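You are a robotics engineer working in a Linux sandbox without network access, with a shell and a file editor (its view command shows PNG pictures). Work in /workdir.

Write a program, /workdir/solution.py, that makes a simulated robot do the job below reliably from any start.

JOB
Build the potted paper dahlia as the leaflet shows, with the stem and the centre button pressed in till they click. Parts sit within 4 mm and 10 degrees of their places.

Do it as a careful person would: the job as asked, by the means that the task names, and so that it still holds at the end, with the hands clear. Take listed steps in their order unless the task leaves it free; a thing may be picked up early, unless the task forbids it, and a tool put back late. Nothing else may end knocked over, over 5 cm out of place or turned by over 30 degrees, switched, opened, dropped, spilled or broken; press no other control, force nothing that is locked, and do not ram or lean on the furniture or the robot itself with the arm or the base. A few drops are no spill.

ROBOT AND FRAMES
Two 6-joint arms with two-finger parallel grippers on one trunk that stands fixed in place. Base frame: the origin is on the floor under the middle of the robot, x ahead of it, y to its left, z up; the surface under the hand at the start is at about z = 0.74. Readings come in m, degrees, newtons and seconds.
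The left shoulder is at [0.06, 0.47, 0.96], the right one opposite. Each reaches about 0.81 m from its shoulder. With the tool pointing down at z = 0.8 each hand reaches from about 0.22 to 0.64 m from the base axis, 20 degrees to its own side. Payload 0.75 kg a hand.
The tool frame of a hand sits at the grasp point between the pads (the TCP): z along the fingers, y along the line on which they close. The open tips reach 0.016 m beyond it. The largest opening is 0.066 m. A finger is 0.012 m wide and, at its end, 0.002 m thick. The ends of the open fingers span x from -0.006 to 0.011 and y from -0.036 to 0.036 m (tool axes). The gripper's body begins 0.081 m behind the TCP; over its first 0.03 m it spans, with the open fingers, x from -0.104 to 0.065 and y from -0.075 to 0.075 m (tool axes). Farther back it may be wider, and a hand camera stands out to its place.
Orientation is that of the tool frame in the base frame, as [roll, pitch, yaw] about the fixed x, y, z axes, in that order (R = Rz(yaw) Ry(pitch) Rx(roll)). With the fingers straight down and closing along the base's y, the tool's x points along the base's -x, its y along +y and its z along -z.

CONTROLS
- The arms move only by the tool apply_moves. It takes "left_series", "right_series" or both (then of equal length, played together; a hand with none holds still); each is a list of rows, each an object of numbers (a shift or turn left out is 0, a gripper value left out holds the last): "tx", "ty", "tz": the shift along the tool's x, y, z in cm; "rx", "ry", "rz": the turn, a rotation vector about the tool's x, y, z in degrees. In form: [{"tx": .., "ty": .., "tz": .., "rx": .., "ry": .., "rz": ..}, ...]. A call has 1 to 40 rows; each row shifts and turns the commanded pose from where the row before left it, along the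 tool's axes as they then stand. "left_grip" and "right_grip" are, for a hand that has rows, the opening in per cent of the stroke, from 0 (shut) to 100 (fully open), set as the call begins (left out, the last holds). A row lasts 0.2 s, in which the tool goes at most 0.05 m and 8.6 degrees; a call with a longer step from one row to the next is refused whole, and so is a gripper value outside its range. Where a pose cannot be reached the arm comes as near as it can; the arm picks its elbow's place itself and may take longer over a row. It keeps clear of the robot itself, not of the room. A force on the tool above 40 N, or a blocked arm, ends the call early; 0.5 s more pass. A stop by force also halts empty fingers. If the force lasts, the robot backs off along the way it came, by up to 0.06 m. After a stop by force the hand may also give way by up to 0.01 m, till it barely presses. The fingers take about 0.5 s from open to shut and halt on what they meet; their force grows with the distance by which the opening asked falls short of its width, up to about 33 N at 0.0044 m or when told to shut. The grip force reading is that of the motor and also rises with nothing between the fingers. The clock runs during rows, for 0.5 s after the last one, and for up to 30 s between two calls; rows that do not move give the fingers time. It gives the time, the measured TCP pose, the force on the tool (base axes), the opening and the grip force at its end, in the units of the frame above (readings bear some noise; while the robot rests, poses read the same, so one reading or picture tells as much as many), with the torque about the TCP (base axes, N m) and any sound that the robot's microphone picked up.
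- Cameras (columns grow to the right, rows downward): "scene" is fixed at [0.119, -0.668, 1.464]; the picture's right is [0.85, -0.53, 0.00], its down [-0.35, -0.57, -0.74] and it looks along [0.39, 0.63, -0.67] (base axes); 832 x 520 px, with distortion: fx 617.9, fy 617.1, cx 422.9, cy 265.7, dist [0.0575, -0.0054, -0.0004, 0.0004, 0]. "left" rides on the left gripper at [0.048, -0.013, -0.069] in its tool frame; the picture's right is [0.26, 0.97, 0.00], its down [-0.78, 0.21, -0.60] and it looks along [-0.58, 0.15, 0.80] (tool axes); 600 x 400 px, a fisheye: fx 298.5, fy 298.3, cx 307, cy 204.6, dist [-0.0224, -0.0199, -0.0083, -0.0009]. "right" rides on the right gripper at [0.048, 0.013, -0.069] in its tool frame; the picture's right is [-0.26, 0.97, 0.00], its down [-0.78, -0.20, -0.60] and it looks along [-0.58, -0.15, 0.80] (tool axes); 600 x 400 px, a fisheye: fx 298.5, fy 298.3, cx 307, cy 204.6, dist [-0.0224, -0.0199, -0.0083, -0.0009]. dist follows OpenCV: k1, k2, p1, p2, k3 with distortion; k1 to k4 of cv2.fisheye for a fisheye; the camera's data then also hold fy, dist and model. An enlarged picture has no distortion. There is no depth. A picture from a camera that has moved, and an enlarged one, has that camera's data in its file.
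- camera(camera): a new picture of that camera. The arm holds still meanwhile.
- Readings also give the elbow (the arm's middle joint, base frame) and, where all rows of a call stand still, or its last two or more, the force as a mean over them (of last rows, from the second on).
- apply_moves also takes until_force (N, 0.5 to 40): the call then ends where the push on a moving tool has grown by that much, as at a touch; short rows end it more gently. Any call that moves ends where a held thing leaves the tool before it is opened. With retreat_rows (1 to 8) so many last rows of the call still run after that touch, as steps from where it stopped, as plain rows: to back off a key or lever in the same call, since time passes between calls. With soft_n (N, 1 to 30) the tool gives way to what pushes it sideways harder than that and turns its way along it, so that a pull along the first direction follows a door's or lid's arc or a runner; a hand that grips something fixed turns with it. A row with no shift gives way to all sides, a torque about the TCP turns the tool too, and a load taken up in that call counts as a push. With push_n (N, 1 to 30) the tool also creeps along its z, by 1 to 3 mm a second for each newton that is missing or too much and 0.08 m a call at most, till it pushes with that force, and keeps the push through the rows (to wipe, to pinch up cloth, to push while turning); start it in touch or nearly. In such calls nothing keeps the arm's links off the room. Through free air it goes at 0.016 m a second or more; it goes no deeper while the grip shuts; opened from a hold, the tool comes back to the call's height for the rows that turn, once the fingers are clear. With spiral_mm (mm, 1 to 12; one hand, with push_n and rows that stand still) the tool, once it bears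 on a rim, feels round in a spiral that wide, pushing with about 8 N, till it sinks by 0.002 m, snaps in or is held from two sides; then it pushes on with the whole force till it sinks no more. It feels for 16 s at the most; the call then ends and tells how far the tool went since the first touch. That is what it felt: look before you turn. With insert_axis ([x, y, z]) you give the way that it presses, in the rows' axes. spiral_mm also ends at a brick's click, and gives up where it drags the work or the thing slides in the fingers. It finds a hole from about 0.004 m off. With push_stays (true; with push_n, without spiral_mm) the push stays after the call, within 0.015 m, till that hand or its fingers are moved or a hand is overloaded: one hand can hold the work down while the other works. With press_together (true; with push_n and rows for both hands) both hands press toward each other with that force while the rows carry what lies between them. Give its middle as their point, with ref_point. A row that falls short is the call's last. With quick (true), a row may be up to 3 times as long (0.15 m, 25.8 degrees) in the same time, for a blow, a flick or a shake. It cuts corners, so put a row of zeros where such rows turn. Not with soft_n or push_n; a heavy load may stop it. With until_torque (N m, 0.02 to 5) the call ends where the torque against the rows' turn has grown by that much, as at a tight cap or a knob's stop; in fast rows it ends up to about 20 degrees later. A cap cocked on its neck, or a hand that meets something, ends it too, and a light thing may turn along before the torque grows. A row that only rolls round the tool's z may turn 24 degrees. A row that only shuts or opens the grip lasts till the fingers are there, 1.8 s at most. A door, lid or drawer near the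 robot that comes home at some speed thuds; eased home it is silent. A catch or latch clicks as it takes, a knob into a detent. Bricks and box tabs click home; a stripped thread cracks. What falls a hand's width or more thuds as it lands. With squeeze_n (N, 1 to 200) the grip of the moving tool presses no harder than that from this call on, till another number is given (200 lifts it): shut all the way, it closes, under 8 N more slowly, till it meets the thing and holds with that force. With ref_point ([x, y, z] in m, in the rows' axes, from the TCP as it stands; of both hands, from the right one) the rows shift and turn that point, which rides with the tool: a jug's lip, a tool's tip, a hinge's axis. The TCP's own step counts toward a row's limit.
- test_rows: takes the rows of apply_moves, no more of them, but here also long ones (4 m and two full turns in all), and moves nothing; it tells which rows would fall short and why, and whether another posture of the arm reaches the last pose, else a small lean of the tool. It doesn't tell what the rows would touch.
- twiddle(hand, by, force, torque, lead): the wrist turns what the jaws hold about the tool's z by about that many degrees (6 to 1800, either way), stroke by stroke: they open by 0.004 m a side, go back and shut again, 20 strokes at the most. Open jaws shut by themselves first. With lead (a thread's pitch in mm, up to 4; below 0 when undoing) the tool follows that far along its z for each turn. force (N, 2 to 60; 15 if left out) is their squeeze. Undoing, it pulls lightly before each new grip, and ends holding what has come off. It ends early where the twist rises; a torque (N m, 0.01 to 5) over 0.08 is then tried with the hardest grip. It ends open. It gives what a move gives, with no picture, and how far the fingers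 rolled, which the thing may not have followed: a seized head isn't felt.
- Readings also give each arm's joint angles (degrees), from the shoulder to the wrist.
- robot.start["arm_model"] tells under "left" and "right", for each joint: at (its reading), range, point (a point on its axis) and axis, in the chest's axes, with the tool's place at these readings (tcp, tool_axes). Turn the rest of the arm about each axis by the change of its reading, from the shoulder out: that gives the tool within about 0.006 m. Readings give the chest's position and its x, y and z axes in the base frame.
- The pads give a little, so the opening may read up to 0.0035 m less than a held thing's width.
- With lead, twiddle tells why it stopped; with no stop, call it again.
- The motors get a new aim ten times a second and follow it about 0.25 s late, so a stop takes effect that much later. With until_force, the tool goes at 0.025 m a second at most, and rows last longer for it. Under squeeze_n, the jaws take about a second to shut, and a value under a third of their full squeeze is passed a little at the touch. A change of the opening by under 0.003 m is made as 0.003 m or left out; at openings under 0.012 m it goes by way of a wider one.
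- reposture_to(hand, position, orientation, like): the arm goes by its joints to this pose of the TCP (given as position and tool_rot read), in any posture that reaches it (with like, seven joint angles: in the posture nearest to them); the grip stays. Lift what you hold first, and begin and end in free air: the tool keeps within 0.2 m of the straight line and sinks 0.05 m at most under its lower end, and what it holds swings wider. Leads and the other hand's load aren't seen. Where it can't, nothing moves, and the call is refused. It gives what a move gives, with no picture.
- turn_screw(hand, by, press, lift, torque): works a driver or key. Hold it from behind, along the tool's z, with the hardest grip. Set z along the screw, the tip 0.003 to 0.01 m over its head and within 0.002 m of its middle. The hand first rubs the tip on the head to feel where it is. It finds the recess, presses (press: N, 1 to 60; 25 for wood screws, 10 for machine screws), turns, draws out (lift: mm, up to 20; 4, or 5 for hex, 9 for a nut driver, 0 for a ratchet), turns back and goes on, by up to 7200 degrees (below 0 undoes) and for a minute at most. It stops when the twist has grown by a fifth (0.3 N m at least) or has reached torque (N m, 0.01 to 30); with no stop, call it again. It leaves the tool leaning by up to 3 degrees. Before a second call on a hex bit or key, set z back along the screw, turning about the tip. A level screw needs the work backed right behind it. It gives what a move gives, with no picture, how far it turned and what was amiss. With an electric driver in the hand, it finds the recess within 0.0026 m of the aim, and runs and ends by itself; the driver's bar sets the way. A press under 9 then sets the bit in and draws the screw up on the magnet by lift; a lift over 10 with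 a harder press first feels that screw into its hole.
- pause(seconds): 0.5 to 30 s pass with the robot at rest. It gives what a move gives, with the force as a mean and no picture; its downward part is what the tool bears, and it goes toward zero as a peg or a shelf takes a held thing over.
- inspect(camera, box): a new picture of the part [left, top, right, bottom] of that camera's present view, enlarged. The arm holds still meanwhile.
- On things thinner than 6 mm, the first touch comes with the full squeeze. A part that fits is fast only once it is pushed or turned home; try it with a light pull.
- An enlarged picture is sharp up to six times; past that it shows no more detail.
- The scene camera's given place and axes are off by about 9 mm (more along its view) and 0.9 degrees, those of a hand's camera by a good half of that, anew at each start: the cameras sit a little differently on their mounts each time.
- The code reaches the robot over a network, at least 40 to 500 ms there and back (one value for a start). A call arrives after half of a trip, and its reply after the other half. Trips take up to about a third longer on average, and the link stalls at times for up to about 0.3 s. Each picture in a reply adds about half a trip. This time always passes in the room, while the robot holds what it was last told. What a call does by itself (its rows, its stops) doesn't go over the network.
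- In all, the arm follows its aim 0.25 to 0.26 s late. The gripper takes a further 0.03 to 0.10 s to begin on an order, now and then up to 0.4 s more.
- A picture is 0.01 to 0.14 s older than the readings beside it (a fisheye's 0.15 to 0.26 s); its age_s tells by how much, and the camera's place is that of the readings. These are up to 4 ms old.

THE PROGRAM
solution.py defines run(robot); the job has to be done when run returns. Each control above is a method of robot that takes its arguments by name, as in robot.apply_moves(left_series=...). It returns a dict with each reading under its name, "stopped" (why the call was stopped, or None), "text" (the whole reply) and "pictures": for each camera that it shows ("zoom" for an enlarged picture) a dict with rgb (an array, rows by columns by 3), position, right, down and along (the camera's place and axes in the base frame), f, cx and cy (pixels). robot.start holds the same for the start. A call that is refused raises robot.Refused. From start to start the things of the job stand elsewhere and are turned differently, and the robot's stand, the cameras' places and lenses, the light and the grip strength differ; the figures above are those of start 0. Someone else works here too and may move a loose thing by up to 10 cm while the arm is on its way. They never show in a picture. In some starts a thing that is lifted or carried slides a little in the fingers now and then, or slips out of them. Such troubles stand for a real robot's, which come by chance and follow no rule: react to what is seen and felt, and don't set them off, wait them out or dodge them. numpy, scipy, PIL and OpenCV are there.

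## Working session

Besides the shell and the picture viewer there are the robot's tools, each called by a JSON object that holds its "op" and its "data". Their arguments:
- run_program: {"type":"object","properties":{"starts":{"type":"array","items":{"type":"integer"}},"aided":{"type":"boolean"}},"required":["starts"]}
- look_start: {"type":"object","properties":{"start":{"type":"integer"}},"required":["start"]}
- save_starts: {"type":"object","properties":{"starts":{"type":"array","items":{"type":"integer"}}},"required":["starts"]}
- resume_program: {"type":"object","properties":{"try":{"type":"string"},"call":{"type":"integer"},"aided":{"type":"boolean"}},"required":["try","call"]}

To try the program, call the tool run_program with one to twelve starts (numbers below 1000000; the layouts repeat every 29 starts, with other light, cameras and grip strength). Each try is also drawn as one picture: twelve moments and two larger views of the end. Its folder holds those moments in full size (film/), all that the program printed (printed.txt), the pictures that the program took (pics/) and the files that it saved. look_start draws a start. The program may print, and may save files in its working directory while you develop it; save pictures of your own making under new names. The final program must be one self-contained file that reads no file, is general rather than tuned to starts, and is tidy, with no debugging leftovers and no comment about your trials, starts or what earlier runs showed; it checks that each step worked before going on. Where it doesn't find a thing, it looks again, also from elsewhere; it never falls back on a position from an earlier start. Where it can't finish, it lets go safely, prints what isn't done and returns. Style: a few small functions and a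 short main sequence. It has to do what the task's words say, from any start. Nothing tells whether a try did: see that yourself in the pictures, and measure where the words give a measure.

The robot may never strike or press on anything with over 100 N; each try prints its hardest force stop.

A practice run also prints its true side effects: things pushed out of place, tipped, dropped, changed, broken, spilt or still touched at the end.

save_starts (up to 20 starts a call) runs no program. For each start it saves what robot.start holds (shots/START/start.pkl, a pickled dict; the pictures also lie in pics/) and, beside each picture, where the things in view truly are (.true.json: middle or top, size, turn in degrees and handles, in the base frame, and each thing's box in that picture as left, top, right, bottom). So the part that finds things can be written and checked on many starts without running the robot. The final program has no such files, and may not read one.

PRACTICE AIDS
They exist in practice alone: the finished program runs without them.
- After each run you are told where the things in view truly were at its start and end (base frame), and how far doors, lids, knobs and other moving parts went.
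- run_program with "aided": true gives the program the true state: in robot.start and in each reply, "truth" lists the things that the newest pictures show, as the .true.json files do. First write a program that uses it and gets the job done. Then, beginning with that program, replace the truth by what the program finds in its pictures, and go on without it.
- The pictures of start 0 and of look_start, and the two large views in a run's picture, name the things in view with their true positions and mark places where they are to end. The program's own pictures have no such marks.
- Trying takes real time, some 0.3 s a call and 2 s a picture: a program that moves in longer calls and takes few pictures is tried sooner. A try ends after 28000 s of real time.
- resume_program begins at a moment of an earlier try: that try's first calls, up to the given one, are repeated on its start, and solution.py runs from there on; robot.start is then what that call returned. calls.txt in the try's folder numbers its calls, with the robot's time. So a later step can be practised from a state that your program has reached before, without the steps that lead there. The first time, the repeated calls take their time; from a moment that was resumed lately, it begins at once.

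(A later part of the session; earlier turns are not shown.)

View /workdir/view/a.png

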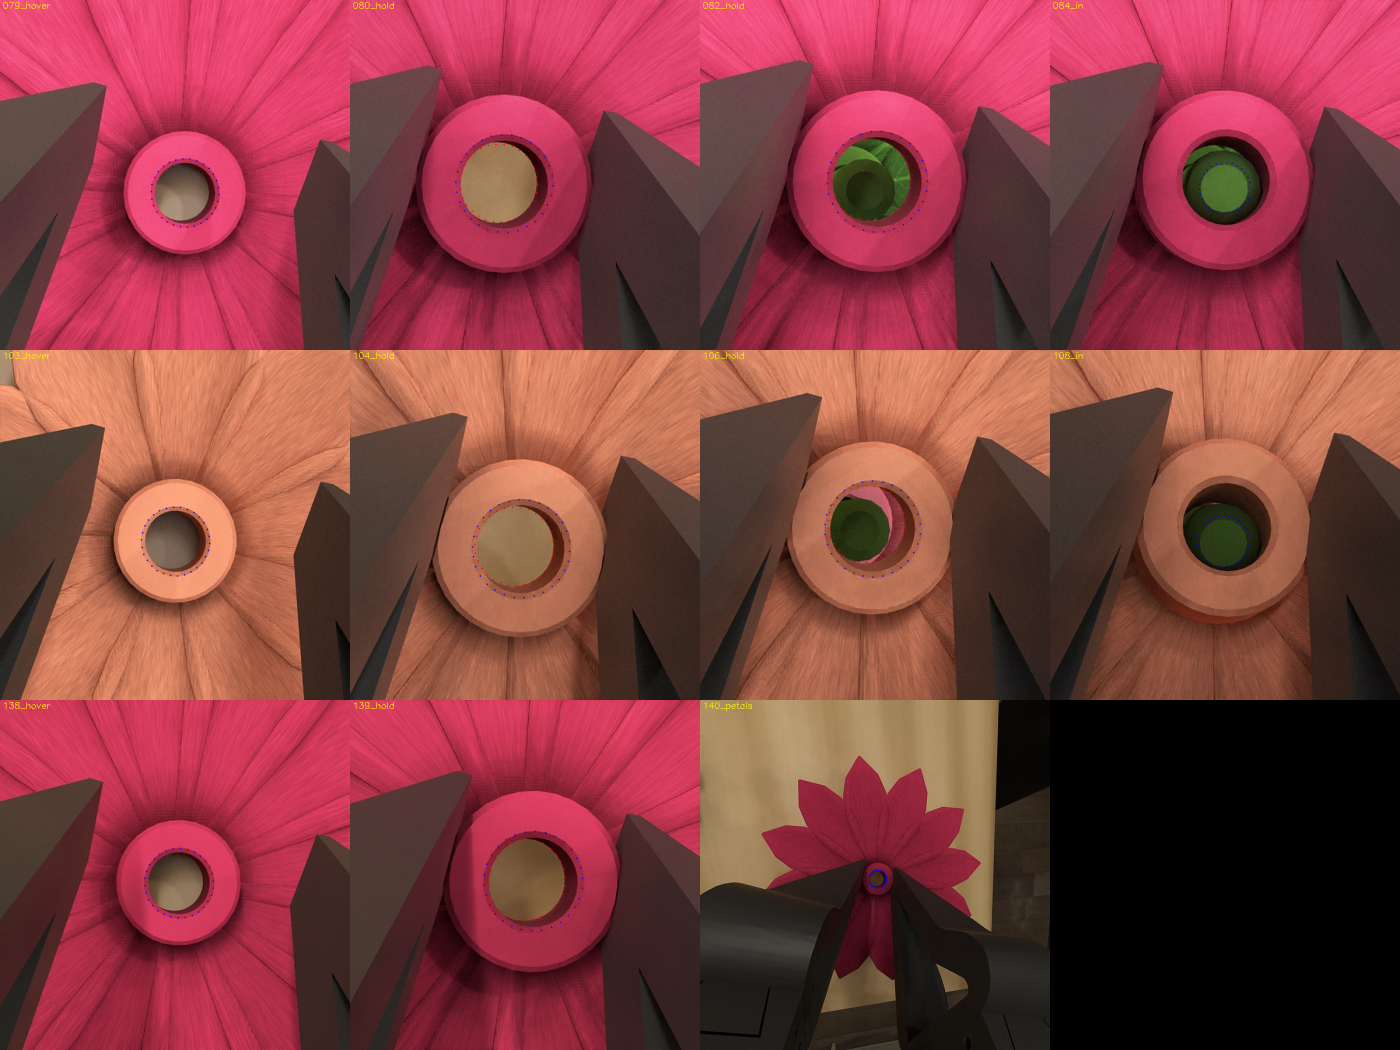

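```bash
cd /workdir && wc -l src/*.py && cat src/00_head.py src/05_kit.py src/10_geometry.py src/20_view.py
```

```text
   15 src/00_head.py
   31 src/05_kit.py
  100 src/10_geometry.py
   71 src/20_view.py
  140 src/30_find.py
   71 src/35_fine.py
  182 src/40_arm.py
   60 src/50_calibrate.py
   85 src/60_plan.py
  179 src/70_bench.py
  295 src/80_steps.py
   54 src/90_main.py
 1283 total
"""Builds the potted paper dahlia.

Each hand works with its camera on top, so that it looks straight down past the fingertips.
The arms first calibrate themselves on the parts that lie on the table. Then the stem is planted,
the rings are taken by their hubs and threaded on in the leaflet's order and turn, and the button
is pressed on. Lengths are in metres and angles in degrees.
"""
from collections import namedtuple
from itertools import product

import cv2
import numpy as np
from scipy.optimize import least_squares
from scipy.spatial.transform import Rotation

# ---------------------------------------------------------------- the kit

TABLE = 0.74
PLASTER, SOIL = TABLE + 0.047, TABLE + 0.05  # the top of the pot's filling, and where the first layer rests
STEM_RADIUS, STEM_FLAT, STEM_LENGTH, STEM_DEPTH = 0.00395, 0.00243, 0.221, 0.0315
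STEM_TOP = PLASTER + STEM_LENGTH - STEM_DEPTH
BORE, BORE_MOUTH, POT_MOUTH = 0.0044, 0.005, 0.0059  # radii

# length, width: outline seen from above; rim: its height; hub: radius; pinch: height to grip at;
# tips: how many leaves or petals; turn: of a tip against the large leaves, as in the leaflet
Part = namedtuple("Part", "colour length width rim hub height pinch tips turn", defaults=(0, 0.0))
PARTS = {
    "pot": Part("white", 0.080, 0.080, 0.047, POT_MOUTH, 0.047, 0.0),
    "felt disc": Part("grey", 0.054, 0.054, 0.0055, 0.0268, 0.011, 0.003),
    "sleeve": Part("green", 0.012, 0.013, 0.010, 0.007, 0.020, 0.009),
    "large leaves": Part("green", 0.152, 0.039, 0.007, 0.008, 0.012, 0.005, 2, 0.0),
    "small leaves": Part("green", 0.109, 0.029, 0.007, 0.008, 0.012, 0.005, 2, 90.0),
    "calyx": Part("green", 0.044, 0.046, 0.007, 0.009, 0.012, 0.005, 5, 0.0),
    "crimson ring": Part("pink", 0.121, 0.120, 0.009, 0.009, 0.010, 0.004, 12, 0.0),
    "dark pink ring": Part("pink", 0.106, 0.104, 0.011, 0.009, 0.010, 0.004, 12, 15.0),
    "rose pink ring": Part("pink", 0.092, 0.088, 0.014, 0.009, 0.010, 0.0045, 10, 0.0),
    "coral ring": Part("coral", 0.078, 0.076, 0.015, 0.009, 0.010, 0.005, 10, 18.0),
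    "peach ring": Part("peach", 0.064, 0.062, 0.016, 0.009, 0.010, 0.0055, 8, 0.0),
    "cream ring": Part("cream", 0.050, 0.048, 0.016, 0.009, 0.010, 0.0055, 8, 22.5),
    "stamen ring": Part("yellow", 0.022, 0.025, 0.007, 0.0109, 0.009, 0.0025),
    "button": Part("brown", 0.015, 0.016, 0.009, 0.009, 0.018, 0.008),
}
ORDER = ["felt disc", "sleeve", "large leaves", "sleeve", "small leaves", "sleeve", "calyx", "crimson ring", "dark pink ring",
         "rose pink ring", "coral ring", "peach ring", "cream ring", "stamen ring", "button"]


# ---------------------------------------------------------------- geometry

SIDE = {"left": -1.0, "right": 1.0}
UPPER_ARM, ELBOW_OFFSET, FOREARM, HAND = 0.3, 0.06, 0.2996, 0.1997
JOINT_LOW = np.array([-175, -104, 14, -175, 2, -175])
JOINT_HIGH = np.array([175, 71, 178, 175, 126, 175])
SLACK = np.array([5, 1.7, 10, 45, 14, 4])  # what a plan leaves free of these ranges
UP = np.array([0.0, 0.0, 1.0])


def frame(position=(0, 0, 0), rotation=None):
    pose = np.eye(4)
    pose[:3, 3] = position
    if rotation is not None:
        pose[:3, :3] = rotation
    return pose


def turn(vector):
    return Rotation.from_rotvec(vector, degrees=True).as_matrix()


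def turn_of(rotation):
    return Rotation.from_matrix(rotation).as_rotvec(degrees=True)


def about_y(angle):
    c, s = np.cos(np.radians(angle)), np.sin(np.radians(angle))
    return np.array([[c, 0, s], [0, 1, 0], [-s, 0, c]])


def about_z(angle):
    c, s = np.cos(np.radians(angle)), np.sin(np.radians(angle))
    return np.array([[c, -s, 0], [s, c, 0], [0, 0, 1]])


def apply(pose, points):
    return np.asarray(points) @ pose[:3, :3].T + pose[:3, 3]


def raised(pose, height):
    return frame(height * UP) @ pose


def unit(vector):
    return vector / np.linalg.norm(vector, axis=-1, keepdims=True)


def bearing(vector):
    return np.degrees(np.arctan2(vector[1], vector[0]))


def heading(angle):
    angle = np.radians(angle)
    return np.stack([np.cos(angle), np.sin(angle), 0 * angle], -1)


def wrap(angle, period=360.0):
    return (angle + period / 2) % period - period / 2


def apart(a, b):
    """Distance in plan view."""
    return np.linalg.norm(np.atleast_1d(a)[..., :2] - np.atleast_1d(b)[..., :2], axis=-1)


def hand_rotation(azimuth, tilt):
    """Fingers lean from straight down toward the azimuth and close level; the camera is on top."""
    return about_z(azimuth) @ about_y(180 - tilt) @ about_z(180)


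def shoulder(hand):
    return np.array([0.06, -0.47 * SIDE[hand], 0.96])


def forward(hand, q):
    """Tool pose and elbow position of the nominal arm."""
    side = SIDE[hand]
    upper = about_z(side * q[0]) @ about_y(q[1])
    elbow = shoulder(hand) + upper @ (ELBOW_OFFSET, 0, UPPER_ARM)
    fore = upper @ about_y(q[2])
    tool = fore @ about_z(side * q[3]) @ about_y(q[4]) @ about_z(side * q[5])
    return frame(elbow + fore[:, 2] * FOREARM + tool[:, 2] * HAND, tool), elbow


def inverse(hand, pose):
    """Joint angles of the nominal arm for a tool pose, or None if it is too far."""
    side = SIDE[hand]
    wrist = pose[:3, 3] - pose[:3, 2] * HAND - shoulder(hand)
    upper, skew = np.hypot(UPPER_ARM, ELBOW_OFFSET), np.arctan2(ELBOW_OFFSET, UPPER_ARM)
    cosine = (wrist @ wrist - upper ** 2 - FOREARM ** 2) / (2 * upper * FOREARM)
    if abs(cosine) > 1:
        return None
    bend = np.arccos(cosine)
    lean = np.arctan2(np.hypot(*wrist[:2]), wrist[2]) - np.arctan2(FOREARM * np.sin(bend), upper + FOREARM * cosine)
    m = (about_z(bearing(wrist)) @ about_y(np.degrees(lean + bend))).T @ pose[:3, :3]
    return np.array([side * bearing(wrist), np.degrees(lean - skew), np.degrees(bend + skew), side * bearing(m[:, 2]),
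                     np.degrees(np.arccos(np.clip(m[2, 2], -1, 1))), side * bearing((-m[2, 0], m[2, 1]))])


# ---------------------------------------------------------------- pictures

class View:
    """A picture with its camera's lens and pose, and the pose of the hand that took it."""

    def __init__(self, picture, pose=None, hand=None):
        self.rgb, self.hand = picture["rgb"], hand
        left, _, right = np.linalg.svd(np.array([picture["right"], picture["down"], picture["along"]]).T)
        self.pose = frame(picture["position"], left @ right) if pose is None else pose
        self.focal = np.array([picture["f"], picture.get("fy", picture["f"])])
        self.middle = np.array([picture["cx"], picture["cy"]])
        self.fisheye = np.asarray(picture["dist"]) if picture.get("model") == "fisheye" else None

    @property
    def eye(self):
        return self.pose[:3, 3]

    def project(self, points):
        local = (np.asarray(points) - self.eye) @ self.pose[:3, :3]
        if self.fisheye is None:
            return local[..., :2] / np.maximum(local[..., 2:], 1e-6) * self.focal + self.middle
        radius = np.linalg.norm(local[..., :2], axis=-1, keepdims=True) + 1e-12
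        angle = np.minimum(np.arctan2(radius, local[..., 2:]), 1.2)
        return local[..., :2] / radius * self._bent(angle) * self.focal + self.middle

    def ray(self, pixels):
        flat = (np.asarray(pixels, float) - self.middle) / self.focal
        radius = np.linalg.norm(flat, axis=-1, keepdims=True) + 1e-12
        angle = np.arctan(radius) if self.fisheye is None else radius.copy()
        for _ in range(0 if self.fisheye is None else 12):
            angle += radius - self._bent(angle)
        return np.concatenate([flat / radius * np.sin(angle), np.cos(angle)], -1) @ self.pose[:3, :3].T

    def at_height(self, pixels, height):
        ray = self.ray(pixels)
        return self.eye + ray * (height - self.eye[2]) / ray[..., 2:]

    def sample(self, points):
        """Colours at a two-dimensional array of points; black outside the picture."""
        pixels = self.project(points).astype(np.float32)
        return cv2.remap(self.rgb.astype(np.float32), pixels[..., 0], pixels[..., 1], cv2.INTER_LINEAR)

    def tone_at(self, points, blur=0.8):
        """Tones relative to the table's at a two-dimensional array of points."""
        return tones(cv2.GaussianBlur(self.sample(points), (0, 0), blur)) - wood_tone(tones(self.rgb[::3, ::3]))

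    def _bent(self, angle):
        return angle * (1 + angle ** 2 * np.polyval(self.fisheye[::-1], angle ** 2))


def plan_grid(middle, reach, step):
    """A level grid of points round the middle; rows run along y and columns along x."""
    offsets = np.arange(-round(reach / step), round(reach / step) + 1) * step
    return np.stack(np.meshgrid(offsets, offsets, [0.0]), -1)[:, :, 0] + middle


def tones(rgb):
    """Logarithms of red over green, green over blue, and green."""
    logs = np.log(rgb + 4.0)
    return np.stack([logs[..., 0] - logs[..., 1], logs[..., 1] - logs[..., 2], logs[..., 1]], -1)


def wood_tone(tone):
    """The tone of the table, which is most of what is bright and yellowish."""
    flat = tone.reshape(-1, 3)
    flat = flat[(flat[:, 0] > 0) & (flat[:, 0] < 0.4) & (flat[:, 1] > 0.17) & (flat[:, 1] < 0.65) & (flat[:, 2] > 4.1)]
    if len(flat) < 200:
        return np.array([0.18, 0.34, 5.15])
    return np.median(flat[flat[:, 2] > np.percentile(flat[:, 2], 85) - 0.6], axis=0)
```

```bash
cd /workdir && cat src/30_find.py src/35_fine.py
```

```text
# ---------------------------------------------------------------- finding things on the table

Sighting = namedtuple("Sighting", "name position turn view whole")
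Thing = namedtuple("Thing", "name position turn votes")
PLAN_STEP = 0.001


def colour_masks(tone):
    """Where each colour of the kit is, from tones relative to the table's."""
    red, yellow, light = tone[..., 0], tone[..., 1], tone[..., 2]
    warm, rich = red - 0.8 * yellow, red + yellow
    return {
        "wood": (abs(warm) < 0.1) & (rich > -0.22) & (rich < 0.6) & (light > -1.0),
        "green": (red < -0.15) & (yellow > -0.1) & (warm < -0.2) & (light > -2.8),
        "yellow": (red > -0.15) & (yellow > 0.45) & (light > -1.1),
        "pink": (red > 0.15) & (yellow < -0.17) & (warm > 0.33),
        "coral": (warm > 0.15) & (yellow > -0.25) & (light > -1.0),
        "brown": (warm > 0.08) & (rich > 0.04) & (light < -0.2),
        "grey": (warm > 0.02) & (warm < 0.3) & (rich < 0.08) & (light < -0.35) & (light > -1.6),
        "white": (rich < -0.2) & (light > -0.25),
    }


def outlines(mask, seam):
    """The outer outlines of a mask's blobs, after closing its seams."""
    mask = cv2.morphologyEx(mask.astype(np.uint8), cv2.MORPH_CLOSE, cv2.getStructuringElement(cv2.MORPH_ELLIPSE, (seam, seam)))
    return [c for c in cv2.findContours(mask, cv2.RETR_LIST, cv2.CHAIN_APPROX_NONE)[0] if cv2.contourArea(c, True) < -80]


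def surroundings(outline, mask):
    """The share of a band round an outline that lies in the mask."""
    left, top, width, height = cv2.boundingRect(outline)
    if min(left, top) < 8 or max(left + width, top + height) > len(mask) - 8:
        return 0.0
    band = np.zeros((height + 16, width + 16), np.uint8)
    for thickness, value in ((13, 1), (7, 0), (-1, 0)):
        cv2.drawContours(band, [outline], 0, value, thickness, offset=(8 - left, 8 - top))
    return mask[top - 8:top + height + 8, left - 8:left + width + 8][band > 0].mean()


def coloured_things(view, grid, masks):
    """Parts that stand out by their colour, told apart by their size."""
    for colour in masks.keys() & {part.colour for part in PARTS.values()}:
        for outline in outlines(masks[colour], 7 if colour == "green" else 3):
            moments = cv2.moments(outline)
            spot = grid[0, 0] + np.array([moments["m10"], moments["m01"], 0]) / moments["m00"] * PLAN_STEP
            width, length = np.sort(cv2.minAreaRect(outline)[1]) * PLAN_STEP
            slant = apart(spot, view.eye) / (view.eye[2] - spot[2])
            fits = []
            for name, part in PARTS.items():
                scale = (view.eye[2] - TABLE - part.rim) / (view.eye[2] - spot[2])
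                stretch = 1.5 * part.rim * slant if part.length < 0.06 else 0.0
                misfit = max(abs(length * scale - part.length - stretch) / (0.1 * part.length + 0.005),
                             abs(width * scale - part.width) / (0.1 * part.width + 0.005))
                if part.colour == colour and misfit < 1 and moments["m00"] * PLAN_STEP ** 2 > 0.45 * length * width:
                    fits.append((misfit, name, view.eye + (spot - view.eye) * scale))
            if fits and slant < 1.3:
                _, name, position = min(fits)
                clear = surroundings(outline, ~masks["white"] if name == "pot" else masks["wood"])
                axis = 0.5 * bearing((moments["mu20"] - moments["mu02"], 2 * moments["mu11"]))
                if clear > 0.7:
                    yield Sighting(name, position, axis, view, clear > 0.93)


def pale_rings(view, grid, tone, masks):
    """The peach and cream rings are nearly the table's colour, so they are found by their bright hubs."""
    radius = apart(plan_grid(np.zeros(3), 0.046, PLAN_STEP), 0)
    bore, hub, foot = (((radius >= low) & (radius < high)).astype(np.float32) for low, high in ((0, 0.003), (0.005, 0.0075), (0.009, 0.012)))
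    light, half = np.ascontiguousarray(tone[..., 2]), len(radius) // 2
    bore, hub, foot = (cv2.filter2D(light, -1, band[half - 12:half + 13, half - 12:half + 13] / band.sum()) for band in (bore, hub, foot))
    score = np.minimum(0.5 * (hub - bore), hub - foot + 0.02)
    peaks = (score > 0.05) & (score == cv2.dilate(score, np.ones((21, 21)))) & (hub > -0.5)
    for row, column in np.argwhere(peaks[half:-half, half:-half]):
        window = np.s_[row:row + len(radius), column:column + len(radius)]
        petals, table = (radius > 0.012) & (radius < 0.019), (radius > 0.038) & (radius < 0.046) & masks["wood"][window]
        foreign = (masks["green"] | masks["yellow"])[window][radius < 0.019].any() or np.percentile(light[window][petals], 10) < -1.0
        if table.sum() > 1500 and not foreign:
            red, yellow, _ = np.median(tone[window][petals], axis=0) - np.median(tone[window][table], axis=0)
            warm, rich = red - 0.8 * yellow, red + yellow
            name = "peach ring" if 0.045 < warm < 0.19 and rich > -0.05 else "cream ring" if abs(warm) < 0.04 and rich < -0.03 else None
            if name:
                yield Sighting(name, grid[row + half, column + half], 0.0, view, False)


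def sightings(view):
    """The parts that a picture shows on the table."""
    grid = plan_grid(np.r_[view.eye[:2], TABLE + 0.01], min(0.45, 1.5 * (view.eye[2] - TABLE)), PLAN_STEP)
    tone = view.tone_at(grid)
    masks = colour_masks(tone)
    return [*coloured_things(view, grid, masks), *pale_rings(view, grid, tone, masks)]


def gather(seen):
    """The things that sightings agree on, best seen first; their positions are the middles of their tops."""
    seen, things = sorted(seen, key=lambda s: not s.whole), []
    while seen:
        groups = [[s for s in seen if s.name == seed.name and apart(s.position, seed.position) < 0.011] for seed in seen]
        group = max(groups, key=lambda g: sum(1 + s.whole for s in g))
        best = [s for s in group if s.whole == group[0].whole]
        part, top = PARTS[group[0].name], np.r_[np.median([s.position[:2] for s in best], axis=0), TABLE + PARTS[group[0].name].height]
        turns = np.array([petal_turn(s.view, np.r_[s.position[:2], top[2]], part) if part.tips > 2 else s.turn for s in best])
        mean_turn = np.degrees(np.angle(np.exp(1j * np.radians(part.tips * turns)).sum())) / max(part.tips, 1)
        things.append(Thing(group[0].name, top, mean_turn, sum(1 + s.whole for s in group)))
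        seen = [s for s in seen if apart(s.position, top) > 0.5 * part.width + 0.006]
    return things


def votes_for(colour, views, grid):
    """How many of the views show that colour at each point of the grid."""
    return sum(colour_masks(view.tone_at(grid, 0.3))[colour].astype(np.float32) for view in views)


def find_upright_stem(views, middle, reach, heights):
    """Points of the stem at these heights, where views from different places all show green; None if there is none."""
    grid = plan_grid(np.r_[middle[:2], 0], reach, 0.002)
    votes = np.array([votes_for("green", views, grid + height * UP) for height in heights])
    score = cv2.GaussianBlur(np.min([cv2.dilate(v, np.ones((3, 3))) for v in votes], axis=0), (0, 0), 1.5)
    near = apart(grid, grid.reshape(-1, 3)[score.argmax()]) < 0.011
    weights = [np.maximum(v[near] - 0.6 * v[near].max(), 0) for v in votes]
    if score.max() < 1.7:
        return None
    return np.array([w @ grid[near] / w.sum() + height * UP for w, height in zip(weights, heights)])


def leaflet_columns(views):
    """The leaning leaflet as upright columns (x, y, radius, top), from the line where wood turns to white."""
    grid = plan_grid(np.array([0.65, 0.05, TABLE]), 0.42, 0.006)
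    white, wood = votes_for("white", views, grid), votes_for("wood", views, grid)
    slope = np.stack(np.gradient((white - wood) / (white + wood + 1))[::-1], -1).reshape(-1, 2)
    points, edges = grid.reshape(-1, 3), []
    for angle in range(-48, 49, 3):
        rise = np.maximum(slope @ heading(angle)[:2], 0) ** 2
        lines = (points @ heading(angle) / 0.01 + 100).astype(int)
        on = lines == np.bincount(lines, rise).argmax()
        edges.append((rise[on].sum(), angle, rise[on] @ points[on] / (rise[on].sum() + 1e-9)))
    _, angle, middle = max(edges)
    return np.array([[*(middle + (back + 0.012) * heading(angle) + along * heading(angle + 90))[:2], 0.014, TABLE + 1.73 * (back + 0.012)]
                     for back in np.arange(0, 0.15, 0.02) for along in np.arange(-0.24, 0.25, 0.02)])


# ---------------------------------------------------------------- close looks

def edge_field(view, grid, signed=False):
    """Edges as complex numbers, faint and strong ones nearly alike: the way that green darkens, or else the doubled angle across them."""
    logs = cv2.GaussianBlur(np.log(view.sample(grid) + 8.0), (0, 0), 1.5 if signed else 1.2)
    slope = cv2.Sobel(logs, -1, 1, 0, scale=1 / 8) + 1j * cv2.Sobel(logs, -1, 0, 1, scale=1 / 8)
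    if signed:
        strength = abs(slope[..., 1]) + 1e-9
        return -slope[..., 1] / strength * np.minimum(np.log1p(strength / 0.01), 1.5)
    field = (slope ** 2).sum(axis=-1)
    strength = np.sqrt(abs(field)) + 1e-9
    return field / strength ** 2 * np.log1p(strength / 0.015)


def find_circles(view, middle, reach, radii, through=(), bright=False):
    """The centre of level concentric circles near a point, at its height, and how well they show.
    With through, only what is seen through bore openings at these points counts; with bright, only a bright disc."""
    step = 0.0001 if reach + max(radii) < 0.026 else 0.0002
    grid = plan_grid(middle, reach + max(radii) + 6 * step, step)
    field = edge_field(view, grid, bright)
    for opening in through:
        field *= apart(view.eye + (grid - view.eye) * (opening - view.eye)[2] / (middle - view.eye)[2], opening) < BORE - 0.0004
    offsets = plan_grid(np.zeros(3), max(radii) + 5 * step, step)
    ring = sum(np.exp(-0.5 * ((apart(offsets, 0) - radius) / (1.3 * step)) ** 2) / radius for radius in radii)
    kernel = ring / ring.sum() * np.exp((1j if bright else 2j) * np.arctan2(offsets[..., 1], offsets[..., 0]))
    score = sum(cv2.matchTemplate(part(field).astype(np.float32), part(kernel).astype(np.float32), cv2.TM_CCORR) for part in (np.real, np.imag))
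    row, column = np.array(np.unravel_index(score.argmax(), score.shape)) + len(offsets) // 2
    return grid[row, column], score.max()


def hub_circles(part):
    return (part.hub,) if part is PARTS["button"] else (BORE, BORE_MOUTH, part.hub)


def find_hub(view, part, guess, reach, depth):
    """The middle of a hub's top, whose distance is told by its apparent size, and how well it shows."""
    rises = np.arange(-depth, depth + 1e-6, 0.001)
    fits = [find_circles(view, guess + (view.eye - guess) * rise / (view.eye - guess)[2], reach, hub_circles(part)) for rise in rises]
    scores = np.array([score for _, score in fits])
    weights = np.maximum(scores - 0.93 * scores.max(), 1e-9)
    return weights @ np.array([middle for middle, _ in fits]) / weights.sum(), scores.max()


def petal_turn(view, top, part, facing=0.0, spread=180.0):
    """The bearing of a petal's tip, from the slant of the petals' flanks within a spread of bearings."""
    bearings = facing + np.arange(-spread, spread, 1.0)
    radii = np.linspace(0.39, 0.53, 18)[:, None, None] * (part.length + 0.003)
    slant = edge_field(view, top + (part.rim - part.height) * UP + radii * heading(bearings)).imag.sum(axis=0)
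    return np.degrees(np.angle(-1j * slant @ np.exp(1j * np.radians(part.tips * bearings)))) / part.tips


def trace_stem(view, low, high, reach):
    """The ends of a stretch of the stem, sought beside a line, with its apparent width and how well it shows."""
    step, along = 0.0001, np.linspace(0, 1, 60)[:, None]
    across = unit(np.cross(high - low, low - view.eye))
    offsets = np.arange(-reach - 0.006, reach + 0.006, step)
    tone = tones(cv2.GaussianBlur(view.sample((low + along * (high - low))[:, None] + offsets[:, None] * across), (0, 0), 1.0))
    columns, leans = np.arange(len(offsets)), np.arange(-80, 81)
    sheared = np.clip(columns + np.round(leans[:, None, None] * (along - 0.5)).astype(int), 0, len(offsets) - 1)
    green, slope = (image[np.arange(len(along))[:, None], sheared].mean(axis=1)
                    for image in (np.clip(-tone[..., 0] / 0.15, 0, 1), np.clip(np.gradient(tone[..., 2], axis=1), -0.25, 0.25)))
    band = cv2.blur(green, (71, 1)) - cv2.blur(green, (121, 1))
    lean, column = np.unravel_index(band.argmax(), band.shape)
    edges = []
    for side in (-1, 1):
        near = (abs(columns - column - side * STEM_RADIUS / step) < 9) * (abs(leans - leans[lean]) < 12)[:, None]
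        row, edge = np.unravel_index((side * slope * near).argmax(), near.shape)
        edges.append(offsets[edge] + np.array([-0.5, 0.5]) * leans[row] * step)
    return np.array([low, high]) + np.mean(edges, axis=0)[:, None] * across, np.mean(edges[1] - edges[0]), band.max() / 0.41
```

```bash
cd /workdir && cat src/40_arm.py src/50_calibrate.py
```

```text
# ---------------------------------------------------------------- the arms

PINCH = np.array([-0.002, 0.0, 0.016])  # the fingertips' lowest corner, in tool axes
FULL_OPENING = 0.066
TRAVEL = 1.025  # the height for long moves
SAG = np.array([0.0, 0.95, 0.55, 0.0, 0.1, 0.0])  # how far the joints usually hang from their aims
FRICTION = np.array([0.15, 0.65, 0.45, 0.2, 0.25, 0.3])  # and how far they trail them on top of that
SOFTNESS = np.degrees(1 / np.array([100, 350, 305, 53, 90, 50]))  # degrees that they give for a newton metre


class Mishap(Exception):
    """A step did not work out."""


class Arm:
    """One arm with its calibration. Its poses are true poses of the tool's axes at the pinch point."""

    reply = None  # the newest readings, which hold both arms

    def __init__(self, robot, hand):
        self.robot, self.hand = robot, hand
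        self.offsets, self.base, self.mount = np.zeros(6), np.eye(4), np.eye(4)
        Arm.reply = robot.start
        self.aim, self.lag, self.drift = self.joints, SAG, np.zeros(3)
        self.focus = np.zeros(3)  # the point, in the hand's axes, that short moves steer
        self.origin = None  # the pose in which it took what it holds
        self.snaps = 0
        self.camera = np.linalg.inv(self.read_pose) @ View(robot.start["pictures"][hand]).pose

    def reading(self, name):
        return self.reply[f"{self.hand}_{name}"]

    @property
    def read_pose(self):
        return frame(self.reading("position"), Rotation.from_euler("xyz", self.reading("tool_rot"), degrees=True).as_matrix())

    @property
    def joints(self):
        return inverse(self.hand, self.read_pose)

    @property
    def pose(self):
        return self.pose_at(self.joints)

    def pose_at(self, joints):
        return self.base @ forward(self.hand, joints + self.offsets)[0] @ frame(PINCH)

    def camera_at(self, joints):
        return self.pose_at(joints) @ frame(-PINCH) @ self.mount @ self.camera

    def solve(self, pose, slack=0.0):
        """Joint readings for a pose; None if it is out of reach or within the slack of a joint's end."""
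        joints = inverse(self.hand, np.linalg.inv(self.base) @ pose @ frame(-PINCH))
        if joints is None:
            return None
        joints = joints - self.offsets
        return joints if np.all((joints > JOINT_LOW + slack) & (joints < JOINT_HIGH - slack)) else None

    def reach(self, pose):
        joints = self.solve(pose)
        if joints is None:
            raise Mishap(f"the {self.hand} arm does not reach there")
        return joints

    def above(self, pose, height):
        """The pose so much higher, with the hand leaning outward as far as it takes to stay within reach."""
        leans = np.arange(0, max(1, 52 - np.degrees(np.arccos(-pose[2, 2]))), 3)
        poses = (frame(pose[:3, 3] + height * UP, turn(lean * unit(np.cross(pose[:3, 2], UP))) @ pose[:3, :3]) for lean in leans)
        return next((p for p in poses if self.solve(p, 0.7 * SLACK) is not None), raised(pose, height))

    def play(self, aims, **options):
        """Sends the arm through joint aims, a row for each."""
        poses = [forward(self.hand, joints)[0] for joints in [self.aim, *aims]]
        steps = [np.linalg.inv(a) @ b for a, b in zip(poses, poses[1:])]
        rows = [dict(zip(("tx", "ty", "tz", "rx", "ry", "rz"), np.r_[100 * s[:3, 3], turn_of(s[:3, :3])].tolist())) for s in steps]
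        self.aim = aims[-1]
        for first in range(0, len(rows), 40):
            Arm.reply = self.robot.apply_moves(**{f"{self.hand}_series": rows[first:first + 40]}, **options)
            dbg_reply(self)
            self.snaps += "snap" in str(self.reply.get("heard"))
            if self.reply["stopped"]:
                self.reset(self.joints)
                raise Mishap(f"the {self.hand} arm was stopped")

    def path(self, joints, stride):
        """Aims on the way to a posture: straight in joint space, but with the shoulder keeping the hand from sinking."""
        for count in range(1, 200):
            aims = np.linspace(self.aim, joints, count + 1)
            places = np.array([forward(self.hand, q)[0][:3, 3] for q in aims])
            sinking = np.linspace(places[0, 2], places[-1, 2], count + 1) - places[:, 2]
            aims[:, 1] -= np.degrees(np.maximum(sinking, 0) / apart(places, shoulder(self.hand)))
            poses = [forward(self.hand, q)[0] for q in aims]
            if all(np.linalg.norm((b - a)[:3, 3]) < stride and np.trace(a[:3, :3].T @ b[:3, :3]) > 2.98 for a, b in zip(poses, poses[1:])):
                return aims[1:]

    def reset(self, joints):
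        """Goes to a posture by the robot's own means, after which the commanded pose is known again."""
        self.aim, self.lag, self.drift = joints - SAG, SAG, np.zeros(3)
        pose = forward(self.hand, self.aim)[0]
        angles = Rotation.from_matrix(pose[:3, :3]).as_euler("xyz", degrees=True)
        Arm.reply = self.robot.reposture_to(hand=self.hand, position=pose[:3, 3].tolist(), orientation=angles.tolist(),
                                            like=np.insert(self.aim, 2, 0.0).tolist())

    def swing(self, pose):
        """A long move through free air."""
        joints = self.reach(pose)
        self.play([*self.path(joints - SAG, 0.045), joints - SAG])
        self.reset(joints)

    def step(self, pose, push=0.0):
        """A short move, with a downward push in newtons, that allows for the drift seen so far and learns from its miss."""
        joints = self.reach(frame(-self.drift) @ pose)
        levers = np.array([(self.pose_at(joints + nudge) - self.pose_at(joints))[2, 3] for nudge in 0.01 * np.eye(6)]) / np.radians(0.01)
        self.play(self.path(joints - self.lag - push * levers * SOFTNESS, 0.02))
        self.drift = self.drift + 0.3 * self.miss(pose)
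        dbg_step(self, pose)

    def miss(self, pose):
        return apply(self.pose - pose, self.focus)

    def lead(self, start, end):
        """Has the aims run ahead of the joints by their friction, for moves in this direction."""
        self.lag = SAG - FRICTION * np.clip((self.reach(end) - self.reach(start)) / 0.3, -1, 1)

    def lower(self, pose):
        """Comes straight down on a pose in ever shorter steps, unless it is held up; gives the miss."""
        height = (self.pose - pose)[2, 3]
        self.lead(raised(pose, 0.02), pose)
        while height > 0:
            height -= height if height < 0.0025 else np.clip(0.33 * height, 0.0017, 0.06)
            self.step(self.above(pose, height))
            if (self.pose - pose)[2, 3] > height + 0.014:
                break
        return self.miss(pose)

    def lift(self, pose, height):
        """Goes straight up from a pose, slowly at first."""
        self.lead(pose, raised(pose, 0.02))
        self.drift[2] = min(self.drift[2], 0.002)
        for rise in (0.004, 0.01, 0.02, 0.04, 0.08, 0.14, 0.2):
            if (self.pose - pose)[2, 3] < rise < 0.8 * height:
                self.step(self.above(pose, rise))
        self.step(self.above(pose, height))

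    def press(self, travel):
        """Pushes straight down, harder and harder, until something snaps or the hand has sunk that far."""
        start, snaps = self.pose, self.snaps
        for push in np.arange(1.5, 29, 1.5):
            self.step(raised(start, (self.pose - start)[2, 3]), push)
            if self.snaps > snaps or (start - self.pose)[2, 3] > travel:
                break
        self.drift[2] = 0.0
        self.step(raised(start, (self.pose - start)[2, 3]))

    def grip(self, opening, **options):
        self.play([self.aim] * 2, **{f"{self.hand}_grip": min(100.0, 100 * opening / FULL_OPENING)}, **options)

    def release(self, opening):
        """Opens the fingers and goes straight up."""
        pose, self.origin, self.focus = self.pose, None, np.zeros(3)
        self.grip(opening)
        self.lift(pose, TRAVEL - pose[2, 3])

    def joints_in(self, picture):
        return inverse(self.hand, View(picture).pose @ np.linalg.inv(self.camera))

    def view_of(self, picture):
        joints = self.joints_in(picture)
        return View(picture, self.camera_at(joints), self.pose_at(joints))

    def look(self):
        return self.view_of(self.robot.camera(camera=self.hand)["pictures"][self.hand])

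    def zoom(self, point, reach):
        """An enlarged picture of the surroundings of a point."""
        view = View(self.robot.start["pictures"][self.hand], self.camera_at(self.joints))
        half = np.clip(reach / np.linalg.norm(point - view.eye) * view.focal[0], 50, 190)
        middle = np.clip(view.project(point), half, np.array(view.rgb.shape[1::-1]) - half)
        box = np.r_[middle - half, middle + half].round().astype(int).tolist()
        return self.view_of(self.robot.inspect(camera=self.hand, box=box)["pictures"]["zoom"])


# ---------------------------------------------------------------- self-calibration

# likely errors of the joints' zeros, the arm's foot (shift, turn) and the camera's mount (shift, turn)
ERROR_SPREAD = np.repeat([1.0, 3.0, 0.008, 0.5, 0.004, 0.5], 3)
FINGERTIPS = np.array([[0.008, -0.0335, 0.016], [0.008, 0.0335, 0.016]])


def set_errors(arm, errors):
    errors = errors * ERROR_SPREAD
    foot = frame(shoulder(arm.hand))
    arm.offsets = errors[:6]
    arm.base = foot @ frame(errors[6:9], turn(errors[9:12])) @ np.linalg.inv(foot)
    arm.mount = frame(errors[12:15], turn(errors[15:18]))


def calibrate(arms, shots):
    """Adjusts the arms' errors until the pictures agree on where the parts lie; gives the misfit in pixels."""
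    seen = [(index, s) for index, (arm, picture) in enumerate(shots) for s in sightings(arm.view_of(picture)) if s.whole and s.name != "sleeve"]
    names = sorted({s.name for _, s in seen})
    places = np.array([np.median([s.position for _, s in seen if s.name == name], axis=0) for name in names])
    seen = [(index, s) for index, s in seen if apart(s.position, places[names.index(s.name)]) < 0.08]
    which_shot, which_place = np.array([(index, names.index(s.name)) for index, s in seen]).T
    rays = np.array([unit(s.position - s.view.eye) @ s.view.pose[:3, :3] for _, s in seen])
    postures = [(arm, arm.joints_in(picture)) for arm, picture in shots]
    tip_rays = [fingertip_rays(arm, [picture for owner, picture in shots if owner is arm]) for arm in arms]
    count = len(arms) * len(ERROR_SPREAD)

    def misfits(x):
        for arm, errors in zip(arms, np.split(x[:count], len(arms))):
            set_errors(arm, errors)
        poses = np.array([arm.camera_at(joints) for arm, joints in postures])[which_shot]
        points = places + np.pad(x[count:].reshape(-1, 2), ((0, 0), (0, 1))) * 0.01
        parts = np.einsum("ni,nij->nj", unit(points[which_place] - poses[:, :3, 3]), poses[:, :3, :3]) - rays
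        tips = [unit(apply(np.linalg.inv(arm.mount @ arm.camera), FINGERTIPS)) - tip for arm, tip in zip(arms, tip_rays)]
        return 300 * np.vstack([parts, *tips])

    x = np.zeros(count + 2 * len(names))
    for scale in (10.0, 3.0, 1.2, 1.2):
        weights = 1 / np.hypot(1, np.linalg.norm(misfits(x), axis=1, keepdims=True) / scale)
        x = least_squares(lambda y: np.r_[(misfits(y) * weights).ravel(), 0.6 * y[:count]], x, max_nfev=4).x
    dbg('calibration', np.median(np.linalg.norm(misfits(x), axis=1)))
    return np.median(np.linalg.norm(misfits(x), axis=1))


def fingertip_rays(arm, pictures):
    """Rays, in the camera's axes, to the upper corners of the open fingers, which alone stay dark in all pictures."""
    view = View(pictures[0], arm.camera)
    brightest = np.max([p["rgb"][..., 1] / np.percentile(p["rgb"][..., 1], 90) for p in pictures], axis=0).astype(np.float32)
    rays = []
    for tip in FINGERTIPS:
        middle = view.project(tip)
        outward = unit(view.project(tip + (0.001, -0.001 * np.sign(tip[1]) * 0.6, 0.001)) - middle)
        pixels = plan_grid(np.r_[middle, 0], 45, 0.25)[..., :2].astype(np.float32)
        patch = cv2.remap(brightest, pixels[..., 0], pixels[..., 1], cv2.INTER_CUBIC)
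        finger = max(outlines(patch < 0.55, 3), key=cv2.contourArea)[:, 0]
        corner = finger[np.argsort(finger @ outward)[-5:]]
        rays.append(view.ray(pixels[corner[:, 1], corner[:, 0]].mean(axis=0)) @ arm.camera[:3, :3])
    return np.array(rays)
```

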